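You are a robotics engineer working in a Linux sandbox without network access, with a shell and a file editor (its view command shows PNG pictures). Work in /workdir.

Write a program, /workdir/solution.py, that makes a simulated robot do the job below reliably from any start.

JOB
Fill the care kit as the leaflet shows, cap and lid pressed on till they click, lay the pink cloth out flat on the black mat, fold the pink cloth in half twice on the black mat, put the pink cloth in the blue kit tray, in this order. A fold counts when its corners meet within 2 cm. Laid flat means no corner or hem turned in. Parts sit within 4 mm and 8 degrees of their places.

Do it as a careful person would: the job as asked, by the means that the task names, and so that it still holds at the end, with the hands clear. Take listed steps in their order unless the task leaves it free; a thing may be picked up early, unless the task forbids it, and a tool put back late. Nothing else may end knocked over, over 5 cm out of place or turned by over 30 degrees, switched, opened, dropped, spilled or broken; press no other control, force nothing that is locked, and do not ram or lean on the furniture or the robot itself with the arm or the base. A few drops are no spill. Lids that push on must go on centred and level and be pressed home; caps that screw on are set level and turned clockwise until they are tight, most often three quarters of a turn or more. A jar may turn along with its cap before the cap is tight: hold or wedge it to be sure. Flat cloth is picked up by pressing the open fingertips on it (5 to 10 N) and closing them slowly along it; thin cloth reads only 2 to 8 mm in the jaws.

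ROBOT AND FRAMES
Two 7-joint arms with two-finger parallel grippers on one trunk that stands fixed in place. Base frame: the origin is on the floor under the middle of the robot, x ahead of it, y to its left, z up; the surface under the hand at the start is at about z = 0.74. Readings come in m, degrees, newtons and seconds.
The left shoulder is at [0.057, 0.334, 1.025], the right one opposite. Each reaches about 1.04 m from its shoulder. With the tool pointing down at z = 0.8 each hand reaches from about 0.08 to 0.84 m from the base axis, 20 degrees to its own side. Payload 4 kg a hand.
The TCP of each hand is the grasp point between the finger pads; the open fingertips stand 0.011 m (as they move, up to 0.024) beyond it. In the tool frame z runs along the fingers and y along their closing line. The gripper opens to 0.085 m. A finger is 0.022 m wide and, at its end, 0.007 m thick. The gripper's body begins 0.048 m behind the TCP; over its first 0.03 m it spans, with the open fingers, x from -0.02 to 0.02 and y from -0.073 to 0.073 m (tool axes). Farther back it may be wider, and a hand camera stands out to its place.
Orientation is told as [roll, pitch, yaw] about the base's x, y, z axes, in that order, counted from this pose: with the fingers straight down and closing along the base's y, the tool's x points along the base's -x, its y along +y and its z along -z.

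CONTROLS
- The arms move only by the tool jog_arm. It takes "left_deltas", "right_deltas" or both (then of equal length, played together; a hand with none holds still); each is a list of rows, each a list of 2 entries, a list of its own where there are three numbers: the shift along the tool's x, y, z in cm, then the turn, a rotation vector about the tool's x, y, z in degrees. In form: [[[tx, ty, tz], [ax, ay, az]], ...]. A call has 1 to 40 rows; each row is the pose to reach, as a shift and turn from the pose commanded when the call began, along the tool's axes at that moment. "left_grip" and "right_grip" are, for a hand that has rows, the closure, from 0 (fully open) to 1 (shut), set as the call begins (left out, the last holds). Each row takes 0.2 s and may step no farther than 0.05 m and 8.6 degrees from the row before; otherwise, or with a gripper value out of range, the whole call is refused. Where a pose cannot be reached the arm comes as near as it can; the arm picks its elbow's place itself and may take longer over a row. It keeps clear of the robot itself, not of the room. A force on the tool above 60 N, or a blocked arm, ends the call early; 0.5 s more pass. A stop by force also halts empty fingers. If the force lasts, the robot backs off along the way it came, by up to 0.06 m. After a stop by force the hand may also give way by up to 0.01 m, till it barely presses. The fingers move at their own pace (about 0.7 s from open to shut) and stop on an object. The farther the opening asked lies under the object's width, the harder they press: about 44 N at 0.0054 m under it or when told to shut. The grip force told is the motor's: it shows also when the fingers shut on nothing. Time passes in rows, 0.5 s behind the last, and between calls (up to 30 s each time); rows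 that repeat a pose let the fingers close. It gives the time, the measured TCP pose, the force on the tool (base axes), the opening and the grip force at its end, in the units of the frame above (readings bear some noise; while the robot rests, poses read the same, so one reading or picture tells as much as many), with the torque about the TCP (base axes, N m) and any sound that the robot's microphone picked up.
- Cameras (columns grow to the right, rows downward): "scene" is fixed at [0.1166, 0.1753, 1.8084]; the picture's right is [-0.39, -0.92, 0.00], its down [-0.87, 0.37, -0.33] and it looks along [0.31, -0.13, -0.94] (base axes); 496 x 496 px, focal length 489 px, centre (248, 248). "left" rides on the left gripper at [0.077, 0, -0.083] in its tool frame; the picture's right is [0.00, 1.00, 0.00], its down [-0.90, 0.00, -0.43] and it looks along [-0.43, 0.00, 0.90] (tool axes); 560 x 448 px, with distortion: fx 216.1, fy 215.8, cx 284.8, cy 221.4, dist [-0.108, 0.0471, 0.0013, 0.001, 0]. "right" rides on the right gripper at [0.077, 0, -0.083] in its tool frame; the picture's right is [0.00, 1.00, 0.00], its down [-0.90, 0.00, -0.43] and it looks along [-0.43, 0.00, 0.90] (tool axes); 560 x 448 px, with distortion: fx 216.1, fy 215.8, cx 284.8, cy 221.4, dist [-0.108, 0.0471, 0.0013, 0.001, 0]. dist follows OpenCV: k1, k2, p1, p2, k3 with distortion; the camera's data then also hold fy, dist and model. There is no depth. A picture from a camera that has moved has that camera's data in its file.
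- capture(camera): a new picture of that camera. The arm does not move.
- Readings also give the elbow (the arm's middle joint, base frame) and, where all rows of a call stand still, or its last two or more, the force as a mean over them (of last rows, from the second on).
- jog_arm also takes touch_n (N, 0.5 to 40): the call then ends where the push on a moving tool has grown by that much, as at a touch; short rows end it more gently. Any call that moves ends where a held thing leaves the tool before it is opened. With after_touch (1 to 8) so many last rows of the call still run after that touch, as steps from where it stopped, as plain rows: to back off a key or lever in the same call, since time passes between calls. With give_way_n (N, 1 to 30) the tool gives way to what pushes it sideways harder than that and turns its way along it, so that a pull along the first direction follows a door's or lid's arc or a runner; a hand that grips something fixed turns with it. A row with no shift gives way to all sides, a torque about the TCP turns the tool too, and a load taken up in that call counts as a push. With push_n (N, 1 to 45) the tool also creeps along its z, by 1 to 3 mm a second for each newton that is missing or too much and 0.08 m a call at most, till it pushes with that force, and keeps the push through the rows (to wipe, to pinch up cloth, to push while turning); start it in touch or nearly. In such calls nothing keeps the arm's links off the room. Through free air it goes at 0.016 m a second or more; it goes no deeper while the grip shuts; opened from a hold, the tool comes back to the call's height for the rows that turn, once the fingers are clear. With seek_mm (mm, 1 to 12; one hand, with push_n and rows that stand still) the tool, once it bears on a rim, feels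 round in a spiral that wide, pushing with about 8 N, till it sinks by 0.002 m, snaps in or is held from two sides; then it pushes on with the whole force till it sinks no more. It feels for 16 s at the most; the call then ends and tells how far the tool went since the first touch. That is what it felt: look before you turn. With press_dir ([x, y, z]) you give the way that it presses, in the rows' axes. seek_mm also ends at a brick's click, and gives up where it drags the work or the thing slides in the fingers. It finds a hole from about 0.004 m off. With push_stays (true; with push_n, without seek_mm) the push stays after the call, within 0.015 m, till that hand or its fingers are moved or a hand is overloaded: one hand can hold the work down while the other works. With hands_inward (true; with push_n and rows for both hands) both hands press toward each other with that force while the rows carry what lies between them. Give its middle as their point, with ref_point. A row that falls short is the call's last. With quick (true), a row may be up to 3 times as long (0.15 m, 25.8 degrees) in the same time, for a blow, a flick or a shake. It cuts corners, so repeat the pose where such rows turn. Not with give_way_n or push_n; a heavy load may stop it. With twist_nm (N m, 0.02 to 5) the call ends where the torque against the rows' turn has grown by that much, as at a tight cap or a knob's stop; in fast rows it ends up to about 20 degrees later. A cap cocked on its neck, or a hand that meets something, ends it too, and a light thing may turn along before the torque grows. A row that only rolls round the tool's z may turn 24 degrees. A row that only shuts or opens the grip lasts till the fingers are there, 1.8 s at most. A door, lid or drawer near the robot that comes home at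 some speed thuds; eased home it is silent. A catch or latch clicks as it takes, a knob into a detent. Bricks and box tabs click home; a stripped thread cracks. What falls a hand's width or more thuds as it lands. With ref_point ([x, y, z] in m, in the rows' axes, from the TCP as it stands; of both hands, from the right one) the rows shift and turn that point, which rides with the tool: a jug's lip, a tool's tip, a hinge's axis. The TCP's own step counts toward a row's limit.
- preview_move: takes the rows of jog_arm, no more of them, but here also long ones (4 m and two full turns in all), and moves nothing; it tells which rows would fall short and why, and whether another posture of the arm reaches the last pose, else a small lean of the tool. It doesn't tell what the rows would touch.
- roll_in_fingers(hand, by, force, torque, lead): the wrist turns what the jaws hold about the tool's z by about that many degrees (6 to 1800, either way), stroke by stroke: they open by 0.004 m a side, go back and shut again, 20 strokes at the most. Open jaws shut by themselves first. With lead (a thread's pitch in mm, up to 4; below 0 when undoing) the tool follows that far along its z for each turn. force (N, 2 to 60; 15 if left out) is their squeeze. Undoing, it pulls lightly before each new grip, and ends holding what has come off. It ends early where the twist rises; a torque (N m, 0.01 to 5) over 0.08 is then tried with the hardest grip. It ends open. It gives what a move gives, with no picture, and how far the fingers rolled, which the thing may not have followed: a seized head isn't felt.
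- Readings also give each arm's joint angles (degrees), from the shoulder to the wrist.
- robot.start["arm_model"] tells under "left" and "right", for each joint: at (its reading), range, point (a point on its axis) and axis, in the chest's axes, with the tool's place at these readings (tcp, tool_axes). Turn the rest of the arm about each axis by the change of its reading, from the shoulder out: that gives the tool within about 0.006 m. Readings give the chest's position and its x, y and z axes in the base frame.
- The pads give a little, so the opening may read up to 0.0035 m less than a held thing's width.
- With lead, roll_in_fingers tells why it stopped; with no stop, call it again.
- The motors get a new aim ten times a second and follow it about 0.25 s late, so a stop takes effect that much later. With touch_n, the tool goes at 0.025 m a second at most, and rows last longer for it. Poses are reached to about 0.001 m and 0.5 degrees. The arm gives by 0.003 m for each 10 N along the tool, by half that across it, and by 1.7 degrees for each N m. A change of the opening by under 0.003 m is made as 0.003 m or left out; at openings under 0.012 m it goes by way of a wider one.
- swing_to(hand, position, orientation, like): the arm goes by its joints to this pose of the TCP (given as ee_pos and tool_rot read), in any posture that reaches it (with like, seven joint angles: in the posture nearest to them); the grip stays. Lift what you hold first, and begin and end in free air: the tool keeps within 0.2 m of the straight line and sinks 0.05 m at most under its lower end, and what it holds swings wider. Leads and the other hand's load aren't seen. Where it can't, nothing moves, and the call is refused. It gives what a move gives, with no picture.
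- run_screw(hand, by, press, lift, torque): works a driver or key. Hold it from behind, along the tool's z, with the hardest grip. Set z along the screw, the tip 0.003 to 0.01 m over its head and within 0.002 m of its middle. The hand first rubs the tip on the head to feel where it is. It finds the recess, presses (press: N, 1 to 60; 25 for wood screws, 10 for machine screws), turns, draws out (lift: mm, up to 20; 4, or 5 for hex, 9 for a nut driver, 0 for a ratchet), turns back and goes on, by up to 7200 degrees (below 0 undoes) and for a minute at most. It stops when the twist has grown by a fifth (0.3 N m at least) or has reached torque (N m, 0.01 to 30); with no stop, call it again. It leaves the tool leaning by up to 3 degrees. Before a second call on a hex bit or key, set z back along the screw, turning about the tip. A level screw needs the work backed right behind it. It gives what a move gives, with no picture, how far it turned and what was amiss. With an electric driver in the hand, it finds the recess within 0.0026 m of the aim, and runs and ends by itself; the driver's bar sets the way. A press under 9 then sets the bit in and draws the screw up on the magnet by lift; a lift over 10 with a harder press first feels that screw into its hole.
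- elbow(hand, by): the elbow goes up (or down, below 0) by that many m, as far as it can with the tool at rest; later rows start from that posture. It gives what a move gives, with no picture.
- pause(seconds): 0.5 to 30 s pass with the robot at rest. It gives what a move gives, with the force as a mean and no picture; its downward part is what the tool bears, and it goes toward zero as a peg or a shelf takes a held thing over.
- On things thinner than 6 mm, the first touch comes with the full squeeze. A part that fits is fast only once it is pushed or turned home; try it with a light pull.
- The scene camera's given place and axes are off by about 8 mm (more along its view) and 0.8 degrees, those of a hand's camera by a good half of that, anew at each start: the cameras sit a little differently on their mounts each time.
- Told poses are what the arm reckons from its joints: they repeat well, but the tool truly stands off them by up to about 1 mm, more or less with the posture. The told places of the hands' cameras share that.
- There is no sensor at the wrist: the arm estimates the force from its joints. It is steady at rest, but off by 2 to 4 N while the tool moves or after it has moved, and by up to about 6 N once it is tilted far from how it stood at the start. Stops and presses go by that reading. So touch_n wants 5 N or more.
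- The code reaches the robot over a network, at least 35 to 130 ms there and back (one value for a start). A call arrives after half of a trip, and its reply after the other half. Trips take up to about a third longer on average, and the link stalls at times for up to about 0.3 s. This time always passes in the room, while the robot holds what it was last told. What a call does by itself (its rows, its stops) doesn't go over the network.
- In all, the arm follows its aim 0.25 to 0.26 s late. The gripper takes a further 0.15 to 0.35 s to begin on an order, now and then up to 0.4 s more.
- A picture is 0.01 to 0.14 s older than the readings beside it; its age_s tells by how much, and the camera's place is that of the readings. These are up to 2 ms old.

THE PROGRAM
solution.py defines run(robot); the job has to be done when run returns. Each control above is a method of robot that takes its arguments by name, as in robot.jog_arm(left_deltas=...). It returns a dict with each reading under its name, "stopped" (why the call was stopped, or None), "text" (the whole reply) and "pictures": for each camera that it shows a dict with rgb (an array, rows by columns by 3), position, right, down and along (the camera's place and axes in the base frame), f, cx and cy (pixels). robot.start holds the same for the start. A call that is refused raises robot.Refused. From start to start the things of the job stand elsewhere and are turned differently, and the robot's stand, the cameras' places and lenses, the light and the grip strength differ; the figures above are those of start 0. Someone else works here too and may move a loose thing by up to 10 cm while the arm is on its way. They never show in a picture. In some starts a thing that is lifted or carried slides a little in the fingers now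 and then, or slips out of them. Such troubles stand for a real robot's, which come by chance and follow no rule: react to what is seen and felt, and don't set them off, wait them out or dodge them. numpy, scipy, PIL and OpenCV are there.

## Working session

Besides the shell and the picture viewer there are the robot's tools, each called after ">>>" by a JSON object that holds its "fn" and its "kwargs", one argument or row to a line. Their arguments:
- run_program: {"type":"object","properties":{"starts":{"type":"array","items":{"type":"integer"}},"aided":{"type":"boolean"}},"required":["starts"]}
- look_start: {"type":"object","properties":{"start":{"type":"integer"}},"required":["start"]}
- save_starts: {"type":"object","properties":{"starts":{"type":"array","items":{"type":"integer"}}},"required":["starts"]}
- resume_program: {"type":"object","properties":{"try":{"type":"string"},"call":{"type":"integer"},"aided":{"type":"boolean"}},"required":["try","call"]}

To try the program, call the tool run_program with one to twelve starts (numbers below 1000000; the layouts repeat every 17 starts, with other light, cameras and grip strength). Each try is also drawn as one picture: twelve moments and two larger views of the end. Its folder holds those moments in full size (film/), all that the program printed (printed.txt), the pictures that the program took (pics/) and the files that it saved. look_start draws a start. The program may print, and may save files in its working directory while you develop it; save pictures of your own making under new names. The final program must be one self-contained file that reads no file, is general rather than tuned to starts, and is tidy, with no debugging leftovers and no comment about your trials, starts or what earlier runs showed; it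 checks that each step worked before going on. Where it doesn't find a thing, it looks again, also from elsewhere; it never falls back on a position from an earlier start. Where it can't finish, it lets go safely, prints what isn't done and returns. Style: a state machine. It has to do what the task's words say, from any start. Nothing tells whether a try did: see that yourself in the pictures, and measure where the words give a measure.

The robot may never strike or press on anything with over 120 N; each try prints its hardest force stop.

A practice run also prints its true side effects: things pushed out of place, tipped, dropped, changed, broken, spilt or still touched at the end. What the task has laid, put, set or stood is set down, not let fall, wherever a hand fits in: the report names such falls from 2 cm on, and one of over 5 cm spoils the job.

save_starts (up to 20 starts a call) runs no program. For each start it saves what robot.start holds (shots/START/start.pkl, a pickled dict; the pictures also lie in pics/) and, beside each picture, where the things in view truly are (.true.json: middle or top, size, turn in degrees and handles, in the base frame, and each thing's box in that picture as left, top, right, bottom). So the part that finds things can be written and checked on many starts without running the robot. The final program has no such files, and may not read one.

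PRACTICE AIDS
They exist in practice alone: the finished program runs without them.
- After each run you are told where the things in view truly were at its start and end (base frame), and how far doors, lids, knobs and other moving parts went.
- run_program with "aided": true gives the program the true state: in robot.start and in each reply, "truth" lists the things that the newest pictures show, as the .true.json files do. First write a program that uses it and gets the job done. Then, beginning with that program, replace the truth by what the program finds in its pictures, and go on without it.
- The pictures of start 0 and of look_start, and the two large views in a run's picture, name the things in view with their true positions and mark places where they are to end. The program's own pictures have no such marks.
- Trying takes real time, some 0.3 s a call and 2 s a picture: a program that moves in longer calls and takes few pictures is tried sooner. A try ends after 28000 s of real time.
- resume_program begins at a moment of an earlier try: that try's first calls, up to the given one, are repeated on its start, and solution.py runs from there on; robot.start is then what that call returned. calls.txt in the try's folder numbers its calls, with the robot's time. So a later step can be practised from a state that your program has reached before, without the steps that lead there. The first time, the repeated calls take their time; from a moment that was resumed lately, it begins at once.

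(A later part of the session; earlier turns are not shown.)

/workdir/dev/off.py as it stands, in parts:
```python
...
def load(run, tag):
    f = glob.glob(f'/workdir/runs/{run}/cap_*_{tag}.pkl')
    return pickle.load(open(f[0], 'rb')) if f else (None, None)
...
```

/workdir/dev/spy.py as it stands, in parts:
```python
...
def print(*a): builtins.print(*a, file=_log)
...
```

View /workdir/v/m.png

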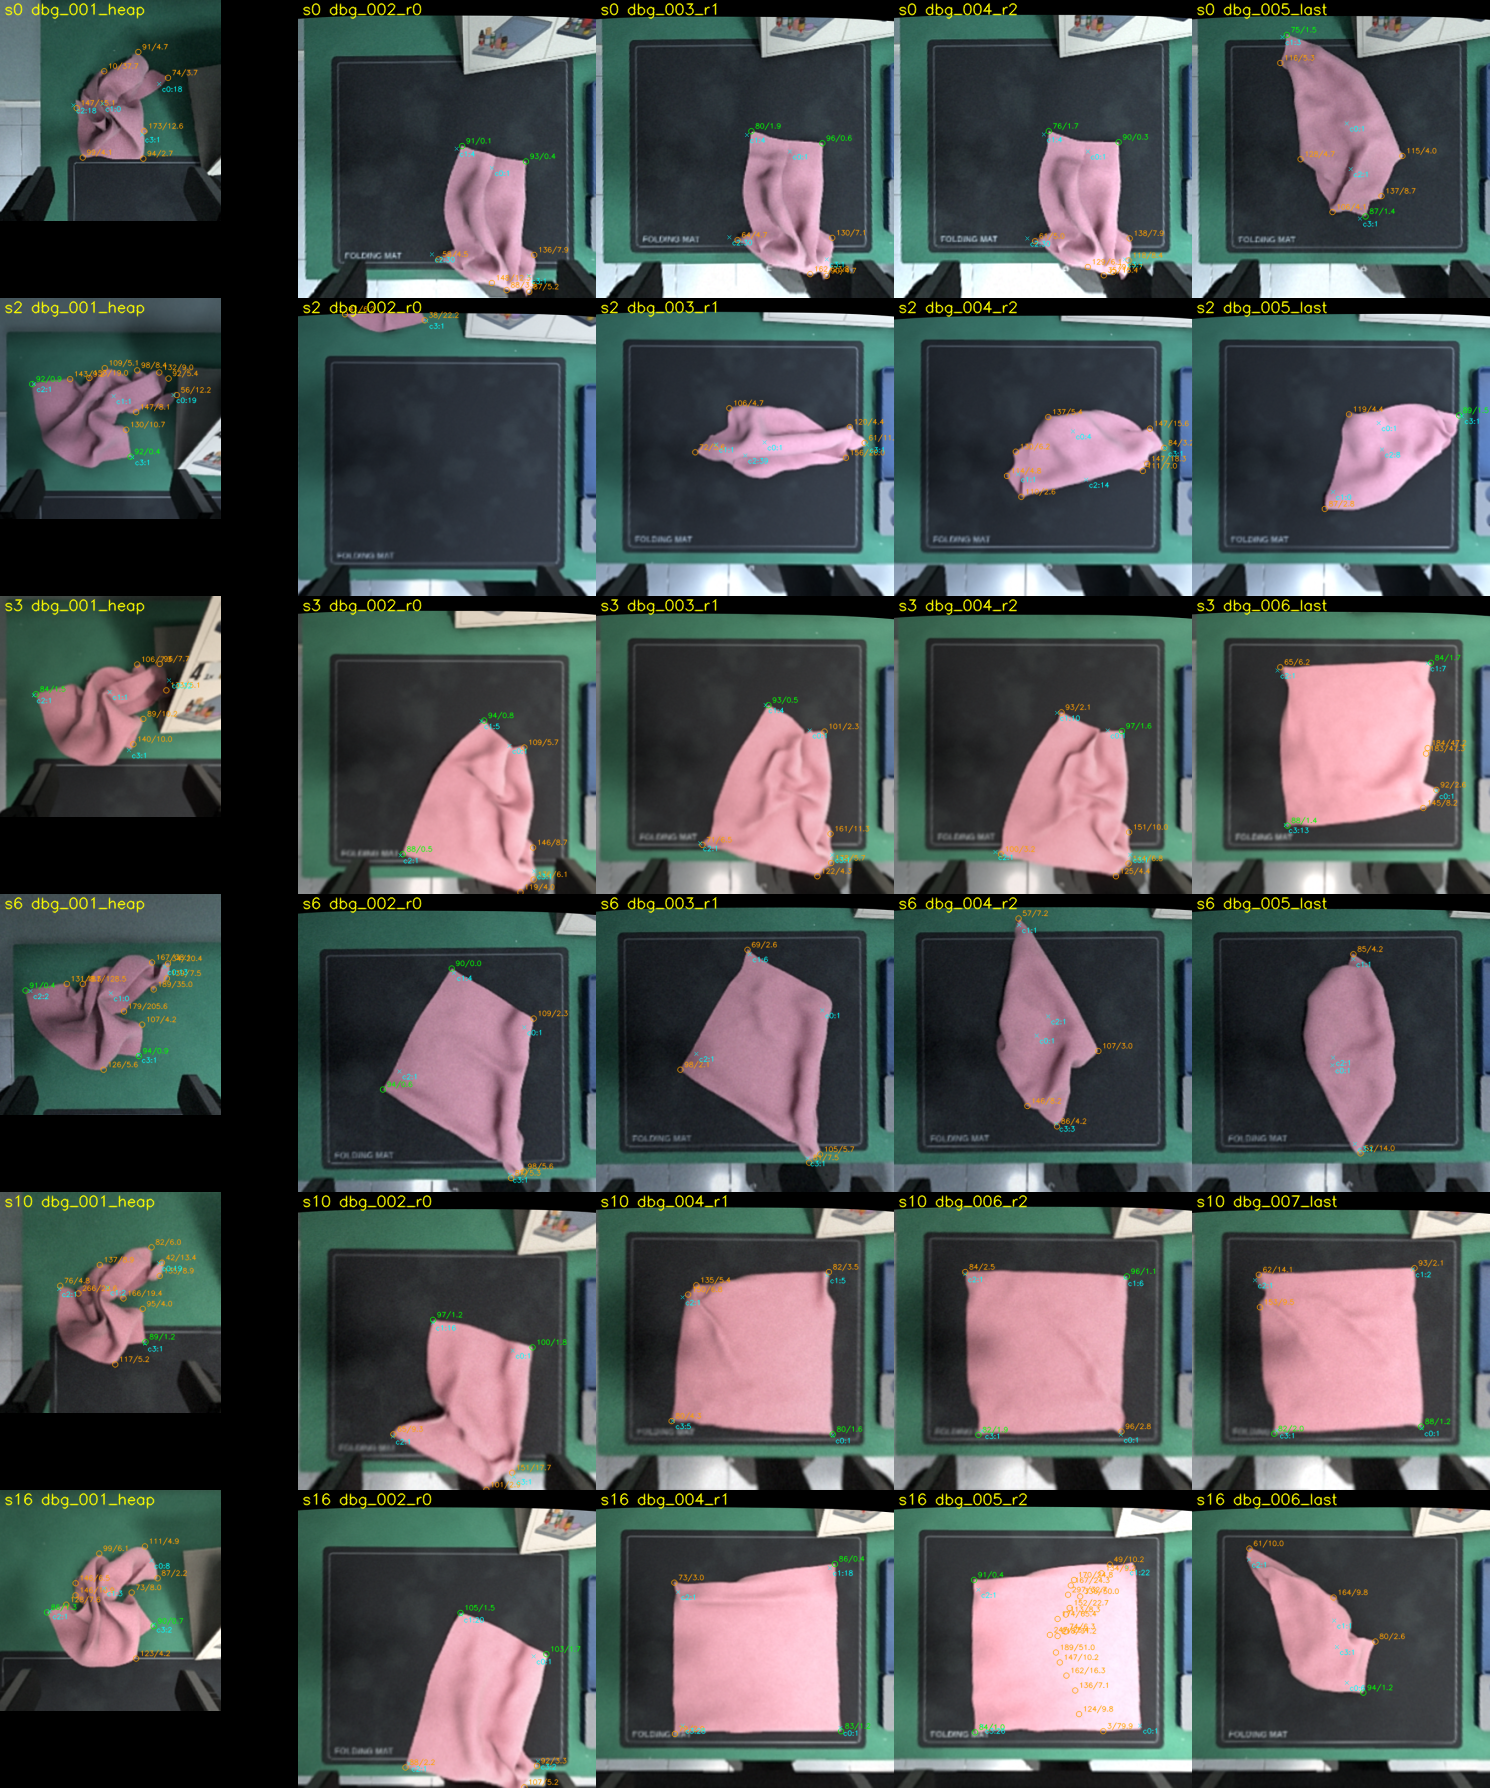

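```bash
cd /workdir && python3 - <<'E'
import json,glob,numpy as np
for s in range(17):
    T={}
    for f in glob.glob(f'shots/{s}/pics/*.true.json')+glob.glob(f'shots/{s}/*.true.json'):
        j=json.load(open(f)); j=j if isinstance(j,list) else j.get('things',j)
        T.update({t['name']:t for t in j})
    if s==0: print(T.get('care kit leaflet'))
    M=np.array(T['black mat']['top'])[:2]; r=lambda p:((np.array(p)[:2]-M)*100).round().astype(int).tolist()
    L=T.get('care kit leaflet'); c=T.get('pink cloth')
    print(s,M, L and (r(L['centre']),L.get('turn') or L.get('yaw')), c and [r(p) for p in c['own_corners']])
E
```

```text
{'name': 'care kit leaflet', 'centre': [0.767, 0.064, 0.873], 'size': [0.42, 0.193, 0.265], 'yaw': -81.0, 'tilt': 0, 'foot_top_z': [0.74, 1.005], 'box': [68, 240, 297, 438]}
0 [0.482 0.28 ] ([29, -22], -81.0) [[33, 4], [29, 15], [29, 20], [24, 8]]
1 [0.582 0.08 ] None [[27, -3], [28, 9], [27, 21], [17, 2]]
2 [0.482 0.23 ] ([31, -25], -93.0) [[37, -3], [37, 8], [39, 22], [26, 4]]
3 [0.582 0.28 ] None [[34, -3], [32, 8], [31, 21], [21, 4]]
4 [0.432 0.18 ] ([32, -20], -92.0) [[38, 5], [32, 13], [28, 23], [23, 3]]
5 [0.582 0.18 ] ([32, -28], -93.0) [[40, 1], [34, 10], [34, 22], [26, 3]]
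6 [0.582 0.23 ] ([30, -41], -93.0) [[45, 0], [40, 10], [40, 25], [29, 5]]
7 [0.482 0.28 ] ([31, -36], -89.0) [[42, -5], [40, 6], [43, 20], [29, 2]]
8 [0.582 0.08 ] None [[41, 5], [35, 13], [34, 23], [25, 4]]
9 [0.582 0.23 ] None [[38, -5], [39, 8], [41, 20], [28, 4]]
10 [0.482 0.13 ] ([30, -33], -85.0) [[31, 2], [27, 11], [26, 20], [17, 4]]
11 [0.532 0.28 ] ([33, -22], -82.0) [[41, -5], [38, 7], [39, 16], [20, 4]]
12 [0.482 0.23 ] ([33, -29], -93.0) [[41, -2], [38, 6], [38, 19], [30, -2]]
13 [0.582 0.28 ] None [[38, -2], [33, 6], [32, 16], [25, -5]]
14 [0.582 0.18 ] None [[41, 1], [37, 10], [34, 25], [29, 6]]
15 [0.582 0.13 ] None [[35, 0], [38, 12], [41, 20], [26, 6]]
16 [0.432 0.08 ] ([30, -33], -84.0) [[36, -6], [31, 3], [26, 13], [24, -6]]
```

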